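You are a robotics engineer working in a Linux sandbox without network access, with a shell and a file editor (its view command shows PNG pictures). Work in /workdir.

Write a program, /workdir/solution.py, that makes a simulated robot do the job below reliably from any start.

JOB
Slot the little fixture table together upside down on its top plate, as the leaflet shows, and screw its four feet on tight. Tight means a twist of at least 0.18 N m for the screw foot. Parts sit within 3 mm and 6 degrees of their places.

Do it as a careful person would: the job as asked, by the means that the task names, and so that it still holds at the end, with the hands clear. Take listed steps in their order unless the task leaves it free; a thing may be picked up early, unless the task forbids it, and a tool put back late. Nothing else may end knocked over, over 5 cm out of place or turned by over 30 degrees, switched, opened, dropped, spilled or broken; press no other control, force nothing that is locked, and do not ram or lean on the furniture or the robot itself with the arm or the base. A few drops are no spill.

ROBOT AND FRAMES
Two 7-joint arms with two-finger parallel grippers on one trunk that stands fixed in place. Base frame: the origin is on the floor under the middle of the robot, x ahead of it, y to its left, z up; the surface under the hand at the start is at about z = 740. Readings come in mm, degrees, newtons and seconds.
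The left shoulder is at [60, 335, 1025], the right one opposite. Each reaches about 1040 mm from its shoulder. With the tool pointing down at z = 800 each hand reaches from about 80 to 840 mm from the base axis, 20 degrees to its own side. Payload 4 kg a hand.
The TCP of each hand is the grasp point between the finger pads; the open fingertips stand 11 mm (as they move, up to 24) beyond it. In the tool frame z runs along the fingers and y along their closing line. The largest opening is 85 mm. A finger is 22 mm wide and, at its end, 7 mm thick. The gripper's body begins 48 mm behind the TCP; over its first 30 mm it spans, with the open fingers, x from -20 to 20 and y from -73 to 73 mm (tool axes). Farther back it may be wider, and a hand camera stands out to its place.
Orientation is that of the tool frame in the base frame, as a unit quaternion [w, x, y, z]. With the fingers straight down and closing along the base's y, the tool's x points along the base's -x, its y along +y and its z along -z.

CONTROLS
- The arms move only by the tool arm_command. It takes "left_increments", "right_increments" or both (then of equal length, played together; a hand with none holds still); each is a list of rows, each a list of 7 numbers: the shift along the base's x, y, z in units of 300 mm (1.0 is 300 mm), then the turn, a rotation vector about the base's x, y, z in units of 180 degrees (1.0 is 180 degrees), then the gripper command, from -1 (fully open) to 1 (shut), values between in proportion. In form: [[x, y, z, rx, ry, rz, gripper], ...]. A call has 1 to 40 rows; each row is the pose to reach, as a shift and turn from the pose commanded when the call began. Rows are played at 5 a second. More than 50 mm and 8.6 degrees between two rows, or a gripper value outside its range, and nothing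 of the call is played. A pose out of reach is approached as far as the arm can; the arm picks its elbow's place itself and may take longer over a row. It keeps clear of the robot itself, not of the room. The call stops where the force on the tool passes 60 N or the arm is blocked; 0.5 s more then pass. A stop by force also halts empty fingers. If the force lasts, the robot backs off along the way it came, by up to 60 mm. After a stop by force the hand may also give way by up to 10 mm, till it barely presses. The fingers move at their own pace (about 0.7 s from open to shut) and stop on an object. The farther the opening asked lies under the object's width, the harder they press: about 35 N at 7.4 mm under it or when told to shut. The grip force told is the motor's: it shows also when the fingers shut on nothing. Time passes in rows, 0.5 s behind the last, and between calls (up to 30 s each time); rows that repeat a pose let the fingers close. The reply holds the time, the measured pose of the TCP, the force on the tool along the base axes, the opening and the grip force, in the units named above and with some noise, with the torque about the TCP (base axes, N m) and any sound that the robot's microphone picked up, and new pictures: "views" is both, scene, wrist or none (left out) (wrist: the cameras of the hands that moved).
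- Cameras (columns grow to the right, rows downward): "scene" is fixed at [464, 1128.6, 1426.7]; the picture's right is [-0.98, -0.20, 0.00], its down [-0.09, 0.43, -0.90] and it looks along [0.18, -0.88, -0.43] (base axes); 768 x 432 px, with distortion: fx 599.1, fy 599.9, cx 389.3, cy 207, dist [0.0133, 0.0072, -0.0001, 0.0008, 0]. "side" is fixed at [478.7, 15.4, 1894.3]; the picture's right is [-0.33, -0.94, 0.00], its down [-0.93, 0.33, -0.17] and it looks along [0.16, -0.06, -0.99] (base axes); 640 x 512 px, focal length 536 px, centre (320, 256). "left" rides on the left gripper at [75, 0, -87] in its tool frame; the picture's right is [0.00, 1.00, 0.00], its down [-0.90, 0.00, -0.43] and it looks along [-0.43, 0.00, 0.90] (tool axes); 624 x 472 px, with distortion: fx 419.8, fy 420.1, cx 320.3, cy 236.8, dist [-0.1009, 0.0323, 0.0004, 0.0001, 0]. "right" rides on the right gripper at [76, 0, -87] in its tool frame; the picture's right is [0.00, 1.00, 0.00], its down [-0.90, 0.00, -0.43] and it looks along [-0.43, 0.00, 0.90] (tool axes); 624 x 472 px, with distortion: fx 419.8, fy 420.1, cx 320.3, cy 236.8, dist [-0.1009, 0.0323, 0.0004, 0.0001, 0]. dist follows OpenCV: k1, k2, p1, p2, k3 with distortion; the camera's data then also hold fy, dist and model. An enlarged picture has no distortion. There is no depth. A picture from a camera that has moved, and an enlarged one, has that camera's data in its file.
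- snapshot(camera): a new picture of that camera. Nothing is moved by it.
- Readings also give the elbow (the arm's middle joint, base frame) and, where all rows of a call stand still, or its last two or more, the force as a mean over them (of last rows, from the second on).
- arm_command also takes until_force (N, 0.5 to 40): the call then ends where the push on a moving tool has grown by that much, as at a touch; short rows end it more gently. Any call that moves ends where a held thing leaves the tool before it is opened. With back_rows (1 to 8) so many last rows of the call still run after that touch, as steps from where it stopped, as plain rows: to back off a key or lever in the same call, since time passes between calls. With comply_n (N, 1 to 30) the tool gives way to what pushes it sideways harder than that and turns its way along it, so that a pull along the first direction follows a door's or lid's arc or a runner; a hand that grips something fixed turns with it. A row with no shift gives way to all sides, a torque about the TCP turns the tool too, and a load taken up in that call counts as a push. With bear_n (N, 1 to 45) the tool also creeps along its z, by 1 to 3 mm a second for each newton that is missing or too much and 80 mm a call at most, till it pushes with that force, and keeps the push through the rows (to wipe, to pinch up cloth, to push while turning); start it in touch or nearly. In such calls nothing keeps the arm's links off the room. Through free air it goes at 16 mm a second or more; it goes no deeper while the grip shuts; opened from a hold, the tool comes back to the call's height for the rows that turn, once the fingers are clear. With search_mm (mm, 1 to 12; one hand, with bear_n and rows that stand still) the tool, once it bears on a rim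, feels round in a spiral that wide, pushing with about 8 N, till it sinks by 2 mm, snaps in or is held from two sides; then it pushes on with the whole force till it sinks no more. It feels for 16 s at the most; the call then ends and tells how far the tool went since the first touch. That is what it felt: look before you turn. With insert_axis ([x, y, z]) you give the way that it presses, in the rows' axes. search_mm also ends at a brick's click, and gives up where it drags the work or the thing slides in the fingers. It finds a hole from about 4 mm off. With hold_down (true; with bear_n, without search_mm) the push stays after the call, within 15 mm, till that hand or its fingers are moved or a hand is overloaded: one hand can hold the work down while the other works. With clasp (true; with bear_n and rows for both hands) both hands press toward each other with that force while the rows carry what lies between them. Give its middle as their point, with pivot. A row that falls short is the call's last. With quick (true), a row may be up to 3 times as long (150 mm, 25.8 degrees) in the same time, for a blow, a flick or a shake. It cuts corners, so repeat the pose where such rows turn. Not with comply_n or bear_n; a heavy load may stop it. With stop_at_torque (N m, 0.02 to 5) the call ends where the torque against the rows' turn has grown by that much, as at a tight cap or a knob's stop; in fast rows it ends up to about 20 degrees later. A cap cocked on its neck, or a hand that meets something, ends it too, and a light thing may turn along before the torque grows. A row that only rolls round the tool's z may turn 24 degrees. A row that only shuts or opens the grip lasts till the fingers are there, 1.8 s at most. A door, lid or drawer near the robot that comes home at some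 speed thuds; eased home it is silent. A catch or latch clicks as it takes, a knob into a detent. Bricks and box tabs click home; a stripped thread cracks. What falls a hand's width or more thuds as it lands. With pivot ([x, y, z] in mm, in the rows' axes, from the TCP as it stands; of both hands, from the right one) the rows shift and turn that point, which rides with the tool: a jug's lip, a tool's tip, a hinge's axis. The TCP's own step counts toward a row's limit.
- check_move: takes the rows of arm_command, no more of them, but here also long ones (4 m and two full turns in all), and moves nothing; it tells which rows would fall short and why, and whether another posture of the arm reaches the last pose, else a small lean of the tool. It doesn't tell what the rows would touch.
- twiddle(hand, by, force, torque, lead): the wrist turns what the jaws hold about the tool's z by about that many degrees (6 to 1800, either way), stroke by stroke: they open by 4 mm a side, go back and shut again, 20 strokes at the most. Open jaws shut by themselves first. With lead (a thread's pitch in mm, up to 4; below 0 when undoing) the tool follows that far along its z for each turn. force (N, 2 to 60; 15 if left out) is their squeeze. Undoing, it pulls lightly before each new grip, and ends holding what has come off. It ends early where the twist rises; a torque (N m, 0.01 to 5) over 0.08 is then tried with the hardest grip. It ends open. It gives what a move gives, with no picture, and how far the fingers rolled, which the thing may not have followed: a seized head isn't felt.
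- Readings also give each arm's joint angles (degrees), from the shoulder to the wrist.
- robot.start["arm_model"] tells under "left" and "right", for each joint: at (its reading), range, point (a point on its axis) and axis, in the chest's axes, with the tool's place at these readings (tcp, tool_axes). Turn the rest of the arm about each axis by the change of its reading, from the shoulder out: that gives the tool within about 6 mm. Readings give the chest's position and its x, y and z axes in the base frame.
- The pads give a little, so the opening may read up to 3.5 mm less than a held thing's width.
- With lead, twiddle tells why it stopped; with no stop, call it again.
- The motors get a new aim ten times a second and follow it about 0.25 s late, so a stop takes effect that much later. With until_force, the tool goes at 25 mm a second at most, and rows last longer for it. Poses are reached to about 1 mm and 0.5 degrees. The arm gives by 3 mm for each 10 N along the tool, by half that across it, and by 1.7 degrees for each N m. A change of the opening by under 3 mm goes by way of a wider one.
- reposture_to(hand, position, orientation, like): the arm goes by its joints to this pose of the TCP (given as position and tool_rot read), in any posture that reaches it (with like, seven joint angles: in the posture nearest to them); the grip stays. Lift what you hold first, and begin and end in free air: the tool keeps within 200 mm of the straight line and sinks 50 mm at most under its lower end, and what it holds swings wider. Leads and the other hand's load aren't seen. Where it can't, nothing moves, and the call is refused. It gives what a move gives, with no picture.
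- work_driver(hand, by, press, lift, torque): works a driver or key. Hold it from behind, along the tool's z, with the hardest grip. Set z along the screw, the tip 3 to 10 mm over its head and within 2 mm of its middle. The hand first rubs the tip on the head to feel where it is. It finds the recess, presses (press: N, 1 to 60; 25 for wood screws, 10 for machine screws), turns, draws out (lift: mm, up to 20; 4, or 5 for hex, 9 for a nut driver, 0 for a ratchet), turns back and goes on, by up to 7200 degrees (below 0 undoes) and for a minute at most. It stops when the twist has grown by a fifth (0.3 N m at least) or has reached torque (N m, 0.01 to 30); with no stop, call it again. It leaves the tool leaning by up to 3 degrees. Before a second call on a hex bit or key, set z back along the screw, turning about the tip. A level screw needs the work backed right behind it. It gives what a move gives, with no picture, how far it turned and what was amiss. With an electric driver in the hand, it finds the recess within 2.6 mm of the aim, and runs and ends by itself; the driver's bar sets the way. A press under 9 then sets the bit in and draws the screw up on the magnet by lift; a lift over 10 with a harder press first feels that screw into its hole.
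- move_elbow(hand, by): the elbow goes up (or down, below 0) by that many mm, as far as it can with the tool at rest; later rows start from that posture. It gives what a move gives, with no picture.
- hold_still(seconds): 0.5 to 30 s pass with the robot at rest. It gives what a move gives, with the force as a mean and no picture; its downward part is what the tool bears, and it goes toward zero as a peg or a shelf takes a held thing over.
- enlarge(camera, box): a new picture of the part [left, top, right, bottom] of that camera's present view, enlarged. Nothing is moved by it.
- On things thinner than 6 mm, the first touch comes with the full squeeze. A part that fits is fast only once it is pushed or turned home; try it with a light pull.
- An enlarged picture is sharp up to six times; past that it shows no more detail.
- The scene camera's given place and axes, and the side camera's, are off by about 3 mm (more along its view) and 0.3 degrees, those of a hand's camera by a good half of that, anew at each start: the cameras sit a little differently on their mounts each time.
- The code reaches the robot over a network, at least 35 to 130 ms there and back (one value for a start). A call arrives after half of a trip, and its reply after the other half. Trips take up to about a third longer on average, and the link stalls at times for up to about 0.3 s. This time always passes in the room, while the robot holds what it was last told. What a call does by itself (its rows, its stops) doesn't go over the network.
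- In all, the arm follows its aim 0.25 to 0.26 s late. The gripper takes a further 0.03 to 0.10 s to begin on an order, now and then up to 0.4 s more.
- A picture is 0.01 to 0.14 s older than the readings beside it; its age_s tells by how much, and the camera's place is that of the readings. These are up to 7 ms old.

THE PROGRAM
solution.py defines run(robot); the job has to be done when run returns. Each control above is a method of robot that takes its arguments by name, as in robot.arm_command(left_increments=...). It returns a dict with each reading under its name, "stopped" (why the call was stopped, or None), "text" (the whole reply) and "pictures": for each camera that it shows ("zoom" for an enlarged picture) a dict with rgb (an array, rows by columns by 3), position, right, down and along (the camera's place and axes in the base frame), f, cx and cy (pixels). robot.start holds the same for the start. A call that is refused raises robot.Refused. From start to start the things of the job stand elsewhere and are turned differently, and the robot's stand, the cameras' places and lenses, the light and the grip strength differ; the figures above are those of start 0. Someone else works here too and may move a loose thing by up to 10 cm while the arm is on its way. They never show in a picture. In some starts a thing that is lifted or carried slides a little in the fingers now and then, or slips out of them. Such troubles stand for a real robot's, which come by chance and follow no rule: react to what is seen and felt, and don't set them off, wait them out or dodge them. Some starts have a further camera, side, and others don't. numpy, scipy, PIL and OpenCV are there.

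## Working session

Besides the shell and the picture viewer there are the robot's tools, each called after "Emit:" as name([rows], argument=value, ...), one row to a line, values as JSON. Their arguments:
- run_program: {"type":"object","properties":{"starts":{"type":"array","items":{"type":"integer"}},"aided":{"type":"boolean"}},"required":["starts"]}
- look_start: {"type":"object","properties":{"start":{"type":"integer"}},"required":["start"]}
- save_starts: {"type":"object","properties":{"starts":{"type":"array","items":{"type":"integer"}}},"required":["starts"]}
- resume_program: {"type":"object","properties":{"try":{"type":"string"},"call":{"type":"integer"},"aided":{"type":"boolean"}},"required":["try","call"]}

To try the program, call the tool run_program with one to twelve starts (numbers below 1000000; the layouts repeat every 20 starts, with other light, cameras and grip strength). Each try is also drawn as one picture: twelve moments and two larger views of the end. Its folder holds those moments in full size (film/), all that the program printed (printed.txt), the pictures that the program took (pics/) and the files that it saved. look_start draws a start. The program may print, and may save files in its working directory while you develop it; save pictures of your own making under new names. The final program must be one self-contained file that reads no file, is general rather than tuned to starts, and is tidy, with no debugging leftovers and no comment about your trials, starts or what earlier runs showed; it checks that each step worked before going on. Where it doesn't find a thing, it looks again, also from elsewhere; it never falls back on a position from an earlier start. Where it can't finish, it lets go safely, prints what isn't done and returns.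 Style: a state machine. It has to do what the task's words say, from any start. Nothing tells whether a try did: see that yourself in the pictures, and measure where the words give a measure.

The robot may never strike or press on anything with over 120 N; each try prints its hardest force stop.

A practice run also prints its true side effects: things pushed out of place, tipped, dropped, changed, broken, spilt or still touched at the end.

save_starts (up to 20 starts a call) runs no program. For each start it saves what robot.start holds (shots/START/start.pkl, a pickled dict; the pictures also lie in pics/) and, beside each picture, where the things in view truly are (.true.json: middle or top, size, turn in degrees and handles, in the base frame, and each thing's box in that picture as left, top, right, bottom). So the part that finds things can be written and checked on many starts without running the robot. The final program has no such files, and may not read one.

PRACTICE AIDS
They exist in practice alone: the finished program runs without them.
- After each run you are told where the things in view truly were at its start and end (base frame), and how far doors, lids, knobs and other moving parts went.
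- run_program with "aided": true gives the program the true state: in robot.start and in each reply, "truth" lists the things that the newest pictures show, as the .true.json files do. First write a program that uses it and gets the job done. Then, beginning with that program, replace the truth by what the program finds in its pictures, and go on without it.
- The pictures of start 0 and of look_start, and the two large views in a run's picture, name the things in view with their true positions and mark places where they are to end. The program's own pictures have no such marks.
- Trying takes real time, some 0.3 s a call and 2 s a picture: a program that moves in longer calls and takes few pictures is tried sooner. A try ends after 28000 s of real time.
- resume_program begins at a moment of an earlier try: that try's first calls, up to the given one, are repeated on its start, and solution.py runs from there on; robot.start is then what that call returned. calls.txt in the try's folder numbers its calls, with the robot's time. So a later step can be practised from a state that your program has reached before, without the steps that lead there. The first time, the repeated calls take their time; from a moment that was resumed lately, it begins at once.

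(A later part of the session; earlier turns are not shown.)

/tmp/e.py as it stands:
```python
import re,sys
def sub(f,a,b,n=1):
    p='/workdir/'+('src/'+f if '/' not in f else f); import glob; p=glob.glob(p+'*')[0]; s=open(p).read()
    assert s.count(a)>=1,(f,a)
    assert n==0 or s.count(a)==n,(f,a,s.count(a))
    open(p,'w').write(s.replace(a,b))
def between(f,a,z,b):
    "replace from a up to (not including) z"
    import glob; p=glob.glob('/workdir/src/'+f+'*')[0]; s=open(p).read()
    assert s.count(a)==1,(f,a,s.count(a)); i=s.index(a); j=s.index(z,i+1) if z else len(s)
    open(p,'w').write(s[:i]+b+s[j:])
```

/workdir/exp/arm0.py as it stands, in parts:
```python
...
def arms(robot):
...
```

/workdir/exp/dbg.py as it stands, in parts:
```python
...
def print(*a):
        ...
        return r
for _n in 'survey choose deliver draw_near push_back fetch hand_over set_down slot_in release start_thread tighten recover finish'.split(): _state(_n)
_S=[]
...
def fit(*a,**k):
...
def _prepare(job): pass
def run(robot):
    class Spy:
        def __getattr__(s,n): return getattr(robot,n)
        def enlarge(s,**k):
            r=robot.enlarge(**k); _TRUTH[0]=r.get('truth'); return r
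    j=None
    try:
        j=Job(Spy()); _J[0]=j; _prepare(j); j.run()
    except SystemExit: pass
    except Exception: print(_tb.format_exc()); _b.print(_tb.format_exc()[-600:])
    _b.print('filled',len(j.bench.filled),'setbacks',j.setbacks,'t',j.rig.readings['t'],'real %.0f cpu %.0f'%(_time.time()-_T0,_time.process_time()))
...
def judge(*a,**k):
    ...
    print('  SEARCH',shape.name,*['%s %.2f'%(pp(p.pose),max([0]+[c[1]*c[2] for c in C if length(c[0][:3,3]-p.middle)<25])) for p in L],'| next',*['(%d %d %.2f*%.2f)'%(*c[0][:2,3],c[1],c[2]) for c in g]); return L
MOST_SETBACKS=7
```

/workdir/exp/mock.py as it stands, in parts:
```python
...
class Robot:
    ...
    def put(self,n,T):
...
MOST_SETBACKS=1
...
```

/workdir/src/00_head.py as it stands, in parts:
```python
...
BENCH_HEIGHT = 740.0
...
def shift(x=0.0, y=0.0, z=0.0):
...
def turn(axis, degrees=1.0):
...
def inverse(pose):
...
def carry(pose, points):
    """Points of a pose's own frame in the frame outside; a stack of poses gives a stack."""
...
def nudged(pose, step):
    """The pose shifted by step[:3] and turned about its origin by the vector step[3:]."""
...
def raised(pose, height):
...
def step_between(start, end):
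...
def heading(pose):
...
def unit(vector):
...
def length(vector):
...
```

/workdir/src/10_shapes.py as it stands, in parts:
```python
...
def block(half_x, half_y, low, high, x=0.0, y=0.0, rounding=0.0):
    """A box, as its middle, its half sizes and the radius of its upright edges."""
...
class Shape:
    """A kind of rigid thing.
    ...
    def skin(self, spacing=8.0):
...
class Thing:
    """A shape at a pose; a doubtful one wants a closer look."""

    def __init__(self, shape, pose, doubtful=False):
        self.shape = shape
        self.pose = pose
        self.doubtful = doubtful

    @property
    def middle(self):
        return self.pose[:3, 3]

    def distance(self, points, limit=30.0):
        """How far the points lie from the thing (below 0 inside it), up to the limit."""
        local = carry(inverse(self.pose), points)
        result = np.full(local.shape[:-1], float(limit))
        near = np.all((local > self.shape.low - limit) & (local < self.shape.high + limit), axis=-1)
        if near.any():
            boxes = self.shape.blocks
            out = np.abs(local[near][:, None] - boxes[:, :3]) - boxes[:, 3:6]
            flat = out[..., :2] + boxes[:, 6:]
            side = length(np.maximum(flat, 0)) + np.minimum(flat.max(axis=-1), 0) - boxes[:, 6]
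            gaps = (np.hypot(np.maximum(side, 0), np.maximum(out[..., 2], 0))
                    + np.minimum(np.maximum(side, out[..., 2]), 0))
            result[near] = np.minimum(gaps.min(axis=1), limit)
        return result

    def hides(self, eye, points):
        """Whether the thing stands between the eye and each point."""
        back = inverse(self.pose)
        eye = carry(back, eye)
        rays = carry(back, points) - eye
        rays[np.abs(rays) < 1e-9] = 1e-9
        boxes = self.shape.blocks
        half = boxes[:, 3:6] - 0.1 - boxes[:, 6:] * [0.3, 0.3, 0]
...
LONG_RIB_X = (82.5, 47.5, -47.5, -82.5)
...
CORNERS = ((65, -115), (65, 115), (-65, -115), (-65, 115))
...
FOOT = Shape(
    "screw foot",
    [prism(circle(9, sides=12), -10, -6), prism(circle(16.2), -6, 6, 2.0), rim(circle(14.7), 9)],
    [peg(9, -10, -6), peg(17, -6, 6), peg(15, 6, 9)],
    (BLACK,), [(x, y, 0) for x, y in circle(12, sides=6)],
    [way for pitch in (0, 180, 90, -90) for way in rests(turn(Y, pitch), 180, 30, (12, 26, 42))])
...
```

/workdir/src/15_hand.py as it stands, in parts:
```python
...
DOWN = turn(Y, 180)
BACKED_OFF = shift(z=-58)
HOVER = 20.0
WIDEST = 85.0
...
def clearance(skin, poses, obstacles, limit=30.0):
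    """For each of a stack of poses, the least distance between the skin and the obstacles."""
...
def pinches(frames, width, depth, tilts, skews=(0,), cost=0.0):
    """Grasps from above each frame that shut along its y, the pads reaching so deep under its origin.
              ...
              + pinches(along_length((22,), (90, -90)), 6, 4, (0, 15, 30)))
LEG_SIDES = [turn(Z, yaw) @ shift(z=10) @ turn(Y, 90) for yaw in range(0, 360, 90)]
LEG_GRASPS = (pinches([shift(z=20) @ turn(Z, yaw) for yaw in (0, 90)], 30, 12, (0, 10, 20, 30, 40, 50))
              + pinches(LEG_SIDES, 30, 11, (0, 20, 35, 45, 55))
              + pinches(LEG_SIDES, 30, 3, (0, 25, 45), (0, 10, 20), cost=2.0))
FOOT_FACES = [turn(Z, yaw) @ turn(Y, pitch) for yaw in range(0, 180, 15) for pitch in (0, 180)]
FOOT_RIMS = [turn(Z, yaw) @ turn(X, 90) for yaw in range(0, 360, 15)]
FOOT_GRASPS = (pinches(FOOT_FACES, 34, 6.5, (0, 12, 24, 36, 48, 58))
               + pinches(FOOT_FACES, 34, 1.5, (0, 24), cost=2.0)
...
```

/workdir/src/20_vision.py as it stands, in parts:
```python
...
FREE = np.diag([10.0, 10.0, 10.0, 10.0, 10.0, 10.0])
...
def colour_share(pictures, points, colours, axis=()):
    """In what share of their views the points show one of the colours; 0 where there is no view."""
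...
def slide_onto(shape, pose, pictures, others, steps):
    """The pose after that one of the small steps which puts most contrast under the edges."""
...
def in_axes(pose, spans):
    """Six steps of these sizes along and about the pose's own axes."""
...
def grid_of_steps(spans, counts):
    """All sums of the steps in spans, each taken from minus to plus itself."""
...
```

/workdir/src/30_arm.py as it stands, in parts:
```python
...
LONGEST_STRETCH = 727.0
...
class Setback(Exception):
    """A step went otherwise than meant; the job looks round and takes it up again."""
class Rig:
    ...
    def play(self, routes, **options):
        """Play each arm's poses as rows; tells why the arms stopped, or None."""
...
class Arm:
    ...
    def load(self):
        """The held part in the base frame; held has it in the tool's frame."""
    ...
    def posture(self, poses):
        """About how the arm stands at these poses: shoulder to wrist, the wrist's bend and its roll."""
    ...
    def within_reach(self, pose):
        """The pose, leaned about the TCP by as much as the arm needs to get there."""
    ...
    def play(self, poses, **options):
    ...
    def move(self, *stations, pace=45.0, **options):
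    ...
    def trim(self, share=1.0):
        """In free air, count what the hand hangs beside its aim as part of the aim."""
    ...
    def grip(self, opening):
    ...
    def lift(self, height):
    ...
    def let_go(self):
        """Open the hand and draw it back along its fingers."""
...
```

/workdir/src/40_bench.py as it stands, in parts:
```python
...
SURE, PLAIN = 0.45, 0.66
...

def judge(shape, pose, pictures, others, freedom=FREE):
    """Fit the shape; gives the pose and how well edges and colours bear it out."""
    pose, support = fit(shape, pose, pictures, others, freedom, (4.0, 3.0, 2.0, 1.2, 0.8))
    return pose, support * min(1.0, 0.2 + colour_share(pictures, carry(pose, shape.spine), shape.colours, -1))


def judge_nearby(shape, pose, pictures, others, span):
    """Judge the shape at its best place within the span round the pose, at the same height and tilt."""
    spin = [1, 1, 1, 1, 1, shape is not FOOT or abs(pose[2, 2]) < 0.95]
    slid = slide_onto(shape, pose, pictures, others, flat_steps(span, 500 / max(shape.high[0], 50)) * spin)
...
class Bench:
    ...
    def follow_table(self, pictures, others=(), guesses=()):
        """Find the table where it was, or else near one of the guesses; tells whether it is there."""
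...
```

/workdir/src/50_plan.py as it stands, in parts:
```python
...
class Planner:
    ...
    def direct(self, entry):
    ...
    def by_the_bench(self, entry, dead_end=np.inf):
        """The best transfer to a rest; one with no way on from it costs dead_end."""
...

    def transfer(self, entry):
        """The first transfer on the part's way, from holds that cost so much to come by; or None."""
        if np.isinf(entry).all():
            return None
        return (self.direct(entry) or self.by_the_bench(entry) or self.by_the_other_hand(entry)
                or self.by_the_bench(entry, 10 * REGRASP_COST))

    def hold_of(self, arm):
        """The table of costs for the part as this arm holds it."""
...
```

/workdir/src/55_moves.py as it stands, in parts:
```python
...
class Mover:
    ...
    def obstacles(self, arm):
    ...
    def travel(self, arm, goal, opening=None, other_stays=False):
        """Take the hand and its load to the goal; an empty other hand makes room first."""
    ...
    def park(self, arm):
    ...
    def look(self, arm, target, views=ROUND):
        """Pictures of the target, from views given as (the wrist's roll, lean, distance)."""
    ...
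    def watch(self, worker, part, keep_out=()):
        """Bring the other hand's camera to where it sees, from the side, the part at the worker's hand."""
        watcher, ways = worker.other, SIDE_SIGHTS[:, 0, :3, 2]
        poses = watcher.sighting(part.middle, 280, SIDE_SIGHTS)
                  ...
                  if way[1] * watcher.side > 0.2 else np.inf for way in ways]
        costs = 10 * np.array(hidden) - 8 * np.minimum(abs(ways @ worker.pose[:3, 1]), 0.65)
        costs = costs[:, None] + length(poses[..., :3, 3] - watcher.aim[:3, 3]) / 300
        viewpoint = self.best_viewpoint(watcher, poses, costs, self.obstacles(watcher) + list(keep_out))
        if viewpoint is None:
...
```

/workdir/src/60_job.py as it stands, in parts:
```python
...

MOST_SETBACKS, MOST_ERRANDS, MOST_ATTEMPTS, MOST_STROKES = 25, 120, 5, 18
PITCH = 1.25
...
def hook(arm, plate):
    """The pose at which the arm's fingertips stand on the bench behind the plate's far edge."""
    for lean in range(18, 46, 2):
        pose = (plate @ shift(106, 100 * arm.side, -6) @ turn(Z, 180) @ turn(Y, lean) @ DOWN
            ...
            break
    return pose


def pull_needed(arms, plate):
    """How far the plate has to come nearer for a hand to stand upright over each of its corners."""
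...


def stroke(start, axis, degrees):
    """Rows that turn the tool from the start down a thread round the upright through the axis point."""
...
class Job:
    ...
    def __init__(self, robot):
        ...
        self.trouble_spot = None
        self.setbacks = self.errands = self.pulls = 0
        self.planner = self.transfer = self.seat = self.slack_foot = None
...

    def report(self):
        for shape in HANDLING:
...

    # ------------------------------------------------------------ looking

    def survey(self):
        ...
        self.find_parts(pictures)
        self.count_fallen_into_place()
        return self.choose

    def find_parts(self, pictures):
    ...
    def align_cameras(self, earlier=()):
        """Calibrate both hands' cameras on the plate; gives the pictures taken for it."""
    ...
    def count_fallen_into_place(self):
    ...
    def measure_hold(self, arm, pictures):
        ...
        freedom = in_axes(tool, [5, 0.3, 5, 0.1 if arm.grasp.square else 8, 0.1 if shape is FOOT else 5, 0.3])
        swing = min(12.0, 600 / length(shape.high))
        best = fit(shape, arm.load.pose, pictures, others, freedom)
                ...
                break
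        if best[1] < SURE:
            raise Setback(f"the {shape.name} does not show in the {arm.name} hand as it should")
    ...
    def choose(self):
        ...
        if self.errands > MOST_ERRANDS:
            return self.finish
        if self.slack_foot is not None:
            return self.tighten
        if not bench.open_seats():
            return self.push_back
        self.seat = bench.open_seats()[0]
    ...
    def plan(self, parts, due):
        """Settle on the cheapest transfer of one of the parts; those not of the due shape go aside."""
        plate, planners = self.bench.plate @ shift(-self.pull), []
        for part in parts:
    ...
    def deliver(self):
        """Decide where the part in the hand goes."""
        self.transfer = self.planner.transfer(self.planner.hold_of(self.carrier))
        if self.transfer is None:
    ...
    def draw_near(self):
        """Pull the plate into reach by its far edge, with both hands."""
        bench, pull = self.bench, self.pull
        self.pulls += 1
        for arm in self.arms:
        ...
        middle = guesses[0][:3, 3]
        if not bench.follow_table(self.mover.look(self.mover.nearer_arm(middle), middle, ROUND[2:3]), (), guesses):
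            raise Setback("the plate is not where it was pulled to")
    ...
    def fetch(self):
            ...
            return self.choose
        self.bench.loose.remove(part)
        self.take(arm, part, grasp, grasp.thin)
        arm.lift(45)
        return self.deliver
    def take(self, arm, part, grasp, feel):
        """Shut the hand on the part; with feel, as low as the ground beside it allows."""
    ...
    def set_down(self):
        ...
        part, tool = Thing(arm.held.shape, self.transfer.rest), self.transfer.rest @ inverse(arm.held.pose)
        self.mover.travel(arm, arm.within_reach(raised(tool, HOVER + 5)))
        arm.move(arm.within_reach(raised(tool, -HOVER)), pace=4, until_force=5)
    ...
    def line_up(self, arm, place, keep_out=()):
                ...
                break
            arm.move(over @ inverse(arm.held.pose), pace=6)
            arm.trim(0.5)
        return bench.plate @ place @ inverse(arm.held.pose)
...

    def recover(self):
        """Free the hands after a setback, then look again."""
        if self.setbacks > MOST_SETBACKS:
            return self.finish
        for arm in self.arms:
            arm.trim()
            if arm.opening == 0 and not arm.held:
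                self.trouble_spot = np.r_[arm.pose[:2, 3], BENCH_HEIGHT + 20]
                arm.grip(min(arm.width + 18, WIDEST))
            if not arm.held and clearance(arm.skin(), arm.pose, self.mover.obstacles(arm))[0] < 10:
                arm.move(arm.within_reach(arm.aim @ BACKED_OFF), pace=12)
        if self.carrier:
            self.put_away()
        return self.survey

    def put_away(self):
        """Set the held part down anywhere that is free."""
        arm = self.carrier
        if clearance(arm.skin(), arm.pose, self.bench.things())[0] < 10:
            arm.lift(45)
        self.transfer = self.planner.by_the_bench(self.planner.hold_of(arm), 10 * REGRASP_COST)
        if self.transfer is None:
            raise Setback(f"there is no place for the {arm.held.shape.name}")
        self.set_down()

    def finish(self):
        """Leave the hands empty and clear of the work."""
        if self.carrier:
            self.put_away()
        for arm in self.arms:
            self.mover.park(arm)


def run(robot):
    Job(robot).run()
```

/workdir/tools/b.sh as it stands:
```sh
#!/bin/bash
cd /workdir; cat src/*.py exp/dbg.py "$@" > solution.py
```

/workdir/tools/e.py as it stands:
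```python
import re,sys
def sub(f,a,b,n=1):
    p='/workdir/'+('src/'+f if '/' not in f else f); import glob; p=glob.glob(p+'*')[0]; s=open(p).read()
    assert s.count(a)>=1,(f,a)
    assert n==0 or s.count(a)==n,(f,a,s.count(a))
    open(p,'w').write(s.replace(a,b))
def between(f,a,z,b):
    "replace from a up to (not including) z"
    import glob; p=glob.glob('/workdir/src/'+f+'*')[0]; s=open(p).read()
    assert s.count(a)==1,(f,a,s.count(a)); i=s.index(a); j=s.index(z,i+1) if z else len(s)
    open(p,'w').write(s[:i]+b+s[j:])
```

```bash
cd /workdir && cat > /tmp/ed.py <<'E'
exec(open('/workdir/tools/e.py').read())
# colour
sub('40','''def judge(shape, pose, pictures, others, freedom=FREE):
    """Fit the shape; gives the pose and how well edges and colours bear it out."""
    pose, support = fit(shape, pose, pictures, others, freedom, (4.0, 3.0, 2.0, 1.2, 0.8))
    return pose, support * min(1.0, 0.2 + colour_share(pictures, carry(pose, shape.spine), shape.colours, -1))
''','''def judge(shape, pose, pictures, others, freedom=FREE):
    """Fit the shape; gives the pose and how well edges and colours bear it out.

    In a single view the colours count for little, since the parts shine and mirror the ground.
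    """
    pose, support = fit(shape, pose, pictures, others, freedom, (4.0, 3.0, 2.0, 1.2, 0.8))
    share = colour_share(pictures, carry(pose, shape.spine), shape.colours, -1)
    return pose, support * min(1.0, share + (0.2 if len(pictures) > 1 else 0.8))
''')
# leg grasps
between('15','LEG_SIDES = ','FOOT_FACES','''LEG_SIDES = [turn(Z, yaw) @ shift(z=10) @ turn(Y, 90) for yaw in range(0, 360, 90)]
LEG_GRASPS = (pinches([shift(z=20) @ turn(Z, yaw) for yaw in (0, 90)], 30, 12, (0, 10, 20, 30, 40, 50))
              + pinches(LEG_SIDES, 30, 11, (0, 20, 35, 45, 55))
              + pinches(LEG_SIDES, 30, 3, (0, 25, 45), (0, 10, 20), cost=2.0)
              + pinches([shift(z=z) @ side for z in (20, -20, -38) for side in LEG_SIDES], 30, 6,
                        (0, 30, 45), (0, 12), cost=4.0))
''')
# hold
between('60','        swing = min(12.0','        if best[1] < SURE','''        swing = 0 if shape is FOOT else min(6.0, 400 / length(shape.high))
        fits = [fit(shape, arm.load.pose, pictures, others, freedom)]
        for span in (7, 14, 28):
            steps = grid_of_steps(in_axes(tool, [span, 0, min(span, 12), 0, swing * span / 10, 0])[::2], (21, 11, 9))
            fits.append(fit(shape, slide_onto(shape, arm.load.pose, pictures, others, steps), pictures, others, freedom))
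            best = max(fits, key=lambda each: each[1] - 0.01 * length(each[0][:3, 3] - arm.load.middle))
            if best[1] > PLAIN or span > length(shape.high) / 2:
                break
''')
sub('55','''        costs = 10 * np.array(hidden) - 8 * np.minimum(abs(ways @ worker.pose[:3, 1]), 0.65)
''','''        if part.shape is FOOT:
            insight = length(np.cross(ways, unit(carry(worker.pose, worker.mount[:3, 3]) - part.middle)))
        else:
            insight = abs(ways @ worker.pose[:3, 1])
        costs = 10 * np.array(hidden) - 8 * np.minimum(insight, 0.65)
''')
# pulling
between('60','def pull_needed','def stroke','''def building_site(arms, plate):
    """The plate's pose once it is near enough for a hand to stand upright over each of its corners."""
    tools = np.array([shift(x, y, 140) @ DOWN for x, y in CORNERS])
    far_rib = shift(LONG_RIB_X[0], 0, 70)
    for pull in range(0, 160, 2):
        site = plate @ shift(-pull)
        corners = np.min([arm.posture(site @ tools)[0] for arm in arms], axis=0)
        leaning = [arm.posture(site @ far_rib @ turn(X, -30 * arm.side) @ DOWN)[0] for arm in arms]
        if max(*corners, *leaning) < LONGEST_STRETCH - 18:
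            break
    return site


''')
sub('60','for lean in range(18, 46, 2):','for lean in range(14, 46):')
between('60','    @property\n    def pull(self)','    # ------------------------------------------------------------ looking','''    @property
    def site(self):
        """Where the table is built: where its plate lies, unless that has yet to be drawn near."""
        plate = self.bench.plate
        if self.bench.filled or self.pulls >= MOST_ATTEMPTS:
            return plate
        site = building_site(self.arms, plate @ turn(Z, heading(self.home) - heading(plate)))
        return site if length(site[:3, 3] - plate[:3, 3]) > 10 else plate

    @property
    def pull(self):
        return length(self.site[:3, 3] - self.bench.plate[:3, 3])

    def corridor(self):
        """The room that the table takes up, on its way nearer and while it is built."""
        half = self.pull / 2
        return Thing(Shape("corridor", [], [block(100 + half, 150, -6, 110, -half)]), self.bench.plate)

''')
sub('60','plate, planners = self.bench.plate @ shift(-self.pull), []','plate, planners = self.site, []')
between('60','        bench, pull = self.bench, self.pull\n','        if not bench.follow_table(self.mover.look(','''        bench, site = self.bench, self.site
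        self.pulls += 1
        way = step_between(bench.plate, site @ shift(-13))
        plates = [nudged(bench.plate, way * share) for share in np.linspace(0, 1, int(length(way) / 4) + 2)]
        routes = {}
        for arm in self.arms:
            start = hook(arm, bench.plate)
            self.mover.travel(arm, raised(start, HOVER), 30)
            if not arm.move(raised(start, -8), pace=3, until_force=3):
                raise Setback("a hand does not feel the bench behind the plate")
            ground = arm.aim[2, 3] - start[2, 3]
            routes[arm] = [raised(start, ground - 4), *(raised(hook(arm, plate), ground - 8) for plate in plates),
                           *(raised(hook(arm, site @ shift(back)), ground + back) for back in (-8, -4, 0, 3))]
        self.rig.play(routes)
        for arm in self.arms:
            arm.lift(70)
        guesses, middle = plates[::-3], site[:3, 3]
''')
sub('60','raised(tool, HOVER + 5)))','raised(tool, 2 * HOVER)))')
E
python3 /tmp/ed.py; cat exp/mock.py
```

```text
"logic test: mock.py RUN START (world from that run's first choose)"
exec(open('/workdir/tools/lib.py').read())
r,s=map(int,sys.argv[1:3])
if r==19:
    P=list(pics((19,s)).values()); arms=[P[0].arm,P[-1].arm]
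    for a in arms: a.wood=wood_colour([p for p in P if p.arm is a])
    B=Bench(); B.plate=calibrate(arms,find_board(PLATE,P,[]),P,[]); B.take_stock(P)
elif r==0:
    d=pickle.load(open(W+'worlds/%d.pkl'%s,'rb')); B=bench_of(d); B.inland=d['ground']*(100. if d['ground'].dtype==bool else 1.)
else:
    d=[m[2] for m in meta((r,s)) if m[0]=='state' and m[2]['name']=='choose' and m[1]>=int((sys.argv+[0])[3])][0]; B=bench_of(d['world']); B.inland=d['ground']*(100. if d['ground'].dtype==bool else 1.)
os.makedirs('/tmp/mock%d'%s,exist_ok=True); os.chdir('/tmp/mock%d'%s)
class Robot:
    class Refused(Exception): pass
    def __init__(self):
        self.start=pickle.load(open(W+'shots/%d/start.pkl'%(s%20),'rb')); self.r=dict(self.start); self.strokes=0
    def snapshot(self,camera): return self.start
    def put(self,n,T):
        A=_J[0].arms[n=='right']; self.r[n+'_position']=T[:3,3].tolist(); self.r[n+'_tool_rot']=np.roll(Rotation.from_matrix(T[:3,:3]).as_quat(),1).tolist()
        st,b,ro=A.posture(T); self.r[n+'_joint angles']=[0,0,0,st,0,b,ro*A.side]
    def arm_command(self,until_force=None,stop_at_torque=None,**k):
        self.r=dict(self.r,stopped=None,text='')
        for n in ('left','right'):
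            rows=k.get(n+'_increments')
            if not rows: continue
            A=_J[0].arms[n=='right']; T0=T=A.pose
            for row in rows:
                N=nudged(T0,np.array(row[:6])*ROW_UNITS); d=step_between(T,N); T=N
                if length(d[:3])>50 or length(d[3:])>(24 if length(np.cross(unit(d[3:]),T[:3,2]))<.02 else 8.6): raise self.Refused('row too long %s'%d)
                st,b,ro=A.posture(T)
                if st>735 or b<15 or abs(ro)>160: self.r['text']='WARN posture %d %d %d'%(st,b,ro)
            if until_force in (3,4,5,8) and not (until_force==8 and not A.held): T=raised(T,{3:8,4:3,5:8,8:6}[until_force]); self.r['stopped']='touch'
            if stop_at_torque==.12:
                self.strokes+=1
                if self.strokes%2==0: self.r['stopped']='torque'; self.r[n+'_torque']=[0,0,.3]
            self.put(n,T); w=(1-rows[-1][6])/2*85; j=_J[0]
            self.r[n+'_grip_width']=round(w,1) if w>0 else A.grasp.width if A.held else 34 if j.slack_foot is not None else (j.transfer.second if A.other.held else j.transfer.grasp).width
        self.r['t']+=.2*len(k.get('left_increments') or k.get('right_increments'))+.6
        return self.r
def survey(self):
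    if self.home is None:
        self.mover.sweep(); self.bench.__dict__.update(B.__dict__); self.home=B.plate; self.align_cameras()
    return self.choose
Job.survey=survey
Arm.picture=lambda *a:None
calibrate=lambda arms,plate,*a:plate
def ft(self,p,o=(),g=()):
    if len(g): self.plate=g[0]@shift(6)
    return True
Bench.follow_table=ft; Bench.follow_part=Bench.is_seated=lambda *a:True; Job.measure_hold=lambda *a:None
exec(open(W+'exp/dbg.py').read())
MOST_SETBACKS=1
run(Robot())
```

```bash
cd /workdir && cat > /tmp/ed.py <<'E'
exec(open('/workdir/tools/e.py').read())
sub('60','MOST_STROKES = 25, 120, 5, 18','MOST_STROKES = 14, 200, 5, 18')
between('60','        self.setbacks = self.errands','    def report','''        self.view_is_stale = True
        self.setbacks = self.fumbles = self.errands = self.pulls = 0
        self.planner = self.transfer = self.seat = self.slack_foot = None

    def run(self):
        state, most_filled = self.survey, 0
        while state:
            try:
                state = state()
            except Setback as setback:
                print(f"Setback: {setback}.")
                self.setbacks += 1
                if state == self.finish:
                    break
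                state = self.recover if self.setbacks < MOST_SETBACKS + MOST_ATTEMPTS else self.finish
            if len(self.bench.filled) > most_filled:
                most_filled, self.setbacks = len(self.bench.filled), 0
        self.report()

''')
sub('60','''        self.count_fallen_into_place()
        return''','''        self.count_fallen_into_place()
        self.view_is_stale = False
        return''')
sub('60','''            return self.finish
        if self.slack_foot is not None:
            return self.tighten''','''            return self.finish
        if self.view_is_stale:
            return self.survey
        if self.slack_foot is not None:
            return self.tighten''')
sub('60','''        """Decide where the part in the hand goes."""
        self.transfer = self.planner.transfer(self.planner.hold_of(self.carrier))''','''        """Decide where the part in the hand goes; after two setbacks with it, it is set down first."""
        self.transfer = self.planner.transfer(self.planner.hold_of(self.carrier), self.fumbles < 2)''')
sub('50','''    def transfer(self, entry):''','''    def transfer(self, entry, may_seat=True):''')
sub('50','''        return (self.direct(entry) or self.by_the_bench(entry) or''','''        return (may_seat and self.direct(entry) or self.by_the_bench(entry) or''')
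sub('60','''        self.bench.loose.remove(part)
        self.take(''','''        self.bench.loose.remove(part)
        self.fumbles = 0
        self.take(''')
sub('60','''            arm.move(over @ inverse(arm.held.pose), pace=6)
''','''            if arm.move(over @ inverse(arm.held.pose), pace=5, until_force=9):
                raise Setback(f"the {arm.held.shape.name} met something over its seat")
''')
between('60','    def recover(self):','def run(robot)','''    def recover(self):
        """Get the hands clear after a setback; then go on with the part in the hand, or look again."""
        self.view_is_stale = True
        self.fumbles += 1
        for arm in self.arms:
            arm.trim()
            if arm.opening == 0 and not arm.held:
                self.trouble_spot = np.r_[arm.pose[:2, 3], BENCH_HEIGHT + 20]
                arm.grip(min(arm.width + 18, WIDEST))
            if not arm.held and clearance(arm.skin(), arm.pose, self.mover.obstacles(arm))[0] < 10:
                arm.move(arm.within_reach(arm.aim @ BACKED_OFF), pace=12)
        arm = self.carrier
        if arm is None:
            return self.survey if self.setbacks < MOST_SETBACKS else self.finish
        if self.fumbles >= MOST_ATTEMPTS:
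            return self.lay_down
        if clearance(arm.skin(), arm.pose, self.bench.obstacles())[0] < 10:
            arm.lift(45)
        return self.deliver

    def lay_down(self):
        """With no better way left, lower the part where it is till it touches, and let go."""
        arm = self.carrier
        self.trouble_spot = np.r_[arm.pose[:2, 3], BENCH_HEIGHT + 20]
        arm.move(arm.within_reach(raised(arm.aim, BENCH_HEIGHT - arm.aim[2, 3])), pace=5, until_force=5)
        arm.let_go()
        return self.survey

    def finish(self):
        """Leave the hands empty and clear of the work."""
        if self.carrier:
            self.lay_down()
        for arm in self.arms:
            self.mover.park(arm)


''')
sub('exp/dbg','MOST_SETBACKS=7','MOST_SETBACKS=8')
sub('exp/dbg','tighten recover finish','tighten recover lay_down finish')
sub('exp/mock','self.home=B.plate; self.align_cameras()\n','self.home=B.plate; self.align_cameras()\n    self.view_is_stale=False\n')
sub('exp/mock','g[0]@shift(6)','g[0]@shift(10)')
E
python3 /tmp/ed.py; ls worlds 2>/dev/null; ls -d runs/019*; export OMP_NUM_THREADS=1; (time python3 exp/mock.py 21 11) 2>&1 | head -5 & python3 exp/mock.py 21 7; wait; tools/sum /tmp/mock11; tools/sum /tmp/mock7; grep PLAN /tmp/mock11/log.txt | grep leg | cut -c1-170 | uniq
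```

```text
runs/019_start20
runs/019_start21
runs/019_start26
runs/019_start31
^^^^^^^^^^^^^^^^^^^^^^^^^^^^^^^^^^^^^^^^^^^^^^^^^^^^^^^^^^^^^^^^^^^^^^^^
                 orientation=np.roll(Rotation.from_matrix(high[:3, :3]).as_quat(), 1).tolist())
                 ^^^^^^^^^^^^^^^^^^^^^^^^^^^^^^^^^^^^^^^^^^^^^^^^^^^^^^^^^^^^^^^^^^^^^^^^^^^^^^
  File "<string>", line 16, in new
  File "<string>", line 21, in _
^^^^^^^^^^^^^^^^^^^^^^^^^^^^^^^^^^^^^^^^^^^^^^^^^^^^^^^^^^^^^^^^^^^^^^^^
                 orientation=np.roll(Rotation.from_matrix(high[:3, :3]).as_quat(), 1).tolist())
                 ^^^^^^^^^^^^^^^^^^^^^^^^^^^^^^^^^^^^^^^^^^^^^^^^^^^^^^^^^^^^^^^^^^^^^^^^^^^^^^
  File "<string>", line 16, in new
  File "<string>", line 21, in _
  File "/workdir/src/30_arm.py", line 26, in call
    self.readings = getattr(self.robot, control)(**arguments)
                    ~~~~~~~^^^^^^^^^^^^^^^^^^^^^
  File "<string>", line 82, in __getattr__
AttributeError: 'Robot' object has no attribute 'reposture_to'

filled 0 setbacks 0 t 1.2000000000000002 real 0 cpu 1
== mock11
#3 survey File "<string>", line 87, in run
#3 survey File "/workdir/src/60_job.py", line 64, in run
#3 survey File "<string>", line 16, in new
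#3 survey File "<string>", line 48, in _
#3 survey File "/workdir/exp/mock.py", line 42, in survey
#3 survey File "/workdir/src/55_moves.py", line 87, in sweep
#3 survey File "/workdir/src/55_moves.py", line 52, in travel
#3 survey File "/workdir/src/55_moves.py", line 66, in unwind
#3 survey arm.rig.call("reposture_to", hand=arm.name, position=high[:3, 3].tolist(), like=list(EASY_JOINTS),
#3 survey File "<string>", line 16, in new
#3 survey File "<string>", line 21, in _
#3 survey File "/workdir/src/30_arm.py", line 26, in call
#3 survey File "<string>", line 82, in __getattr__
#3 survey AttributeError: 'Robot' object has no attribute 'reposture_to'
== mock7
#3 survey  -165 WARN posture 572 81 -165
#3 survey File "<string>", line 87, in run
#3 survey File "/workdir/src/60_job.py", line 64, in run
#3 survey File "<string>", line 16, in new
#3 survey File "<string>", line 48, in _
#3 survey File "/workdir/exp/mock.py", line 42, in survey
#3 survey File "/workdir/src/55_moves.py", line 87, in sweep
#3 survey File "/workdir/src/55_moves.py", line 52, in travel
#3 survey File "/workdir/src/55_moves.py", line 66, in unwind
#3 survey arm.rig.call("reposture_to", hand=arm.name, position=high[:3, 3].tolist(), like=list(EASY_JOINTS),
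#3 survey File "<string>", line 16, in new
#3 survey File "<string>", line 21, in _
#3 survey File "/workdir/src/30_arm.py", line 26, in call
#3 survey File "<string>", line 82, in __getattr__
#3 survey AttributeError: 'Robot' object has no attribute 'reposture_to'
```

```bash
cd /workdir && cat > /tmp/ed.py <<'E'
exec(open('/workdir/tools/e.py').read())
sub('exp/mock','    def arm_command(','''    def reposture_to(self,hand,**k):
        self.r=dict(self.r,stopped=None,text=''); self.put(hand,raised(_J[0].arms[hand=='right'].rest,40)); return self.r
    def arm_command(''')
E
python3 /tmp/ed.py; export OMP_NUM_THREADS=1; python3 exp/mock.py 21 11 2>&1 | tail -1 & python3 exp/mock.py 21 7|tail -1; wait; tools/sum /tmp/mock11; tools/sum /tmp/mock7; grep PLAN /tmp/mock11/log.txt | grep leg | cut -c1-170 | uniq
```

```text
filled 19 setbacks 0 t 949.8000000000001 real 31 cpu 32
filled 19 setbacks 0 t 1099.8000000000002 real 41 cpu 41
== mock11
#123 slot_in  -64 WARN posture 337 12 -54
#136 fetch  -18 WARN posture 357 13 -121
== mock7
#3 survey  -165 WARN posture 572 81 -165
#17 survey  166 WARN posture 551 79 -166
  PLAN stub leg [717.0 18.2 785.3 y-7 t1>-92] left grasp [-1.8 0.0 33.0 y0 t170>0] c0.2 rest [732.0 388.0 780.0 y0]
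  PLAN stub leg [856.2 69.3 755.0 y106 t90>-62] left grasp [-19.8 0.0 -33.9 y-0 t60>-0] c5.9 rest [556.0 436.0 754.8 y-120 t90>-120]
  PLAN stub leg [859.2 8.1 755.0 y-2 t90>-28] left grasp [-14.5 0.0 3.1 y180 t55>-0] c2.5 rest [796.0 452.0 754.8 y-60 t90>-60]
  PLAN stub leg [631.4 385.7 780.0 y10] left grasp [0.0 5.9 33.8 y-90 t150>-90] c1.9 seat
  PLAN stub leg [732.0 388.0 780.0 y0] left grasp [0.0 0.0 31.5 y0 t180>0] c0.0 seat
  PLAN stub leg [556.0 436.0 754.8 y-120 t90>-120] right grasp [-14.5 0.0 16.9 y-180 t125>-0] c2.5 rest [652.0 180.0 792.0 y-15]
  PLAN stub leg [652.0 180.0 792.0 y-15] left grasp [-1.8 0.0 33.0 y0 t170>0] c0.2 seat
  PLAN stub leg [796.0 452.0 754.8 y-60 t90>-60] left grasp [-14.8 0.0 6.2 y180 t70>-0] c0.8 rest [652.0 276.0 766.8 y-90 t90>-90]
  PLAN stub leg [652.0 276.0 766.8 y-90 t90>-90] right grasp [-14.5 0.0 16.9 y-180 t125>-0] c2.5 rest [668.0 196.0 792.0 y0]
  PLAN stub leg [668.0 196.0 792.0 y0] left grasp [0.0 0.0 31.5 y0 t180>0] c0.0 seat
```

```bash
cd /workdir && tools/b.sh && python3 -m pyflakes solution.py 2>/dev/null | head; df -h /workdir | tail -1
```

```text
/dev/vda        252G  3.8G   78G   5% /
```

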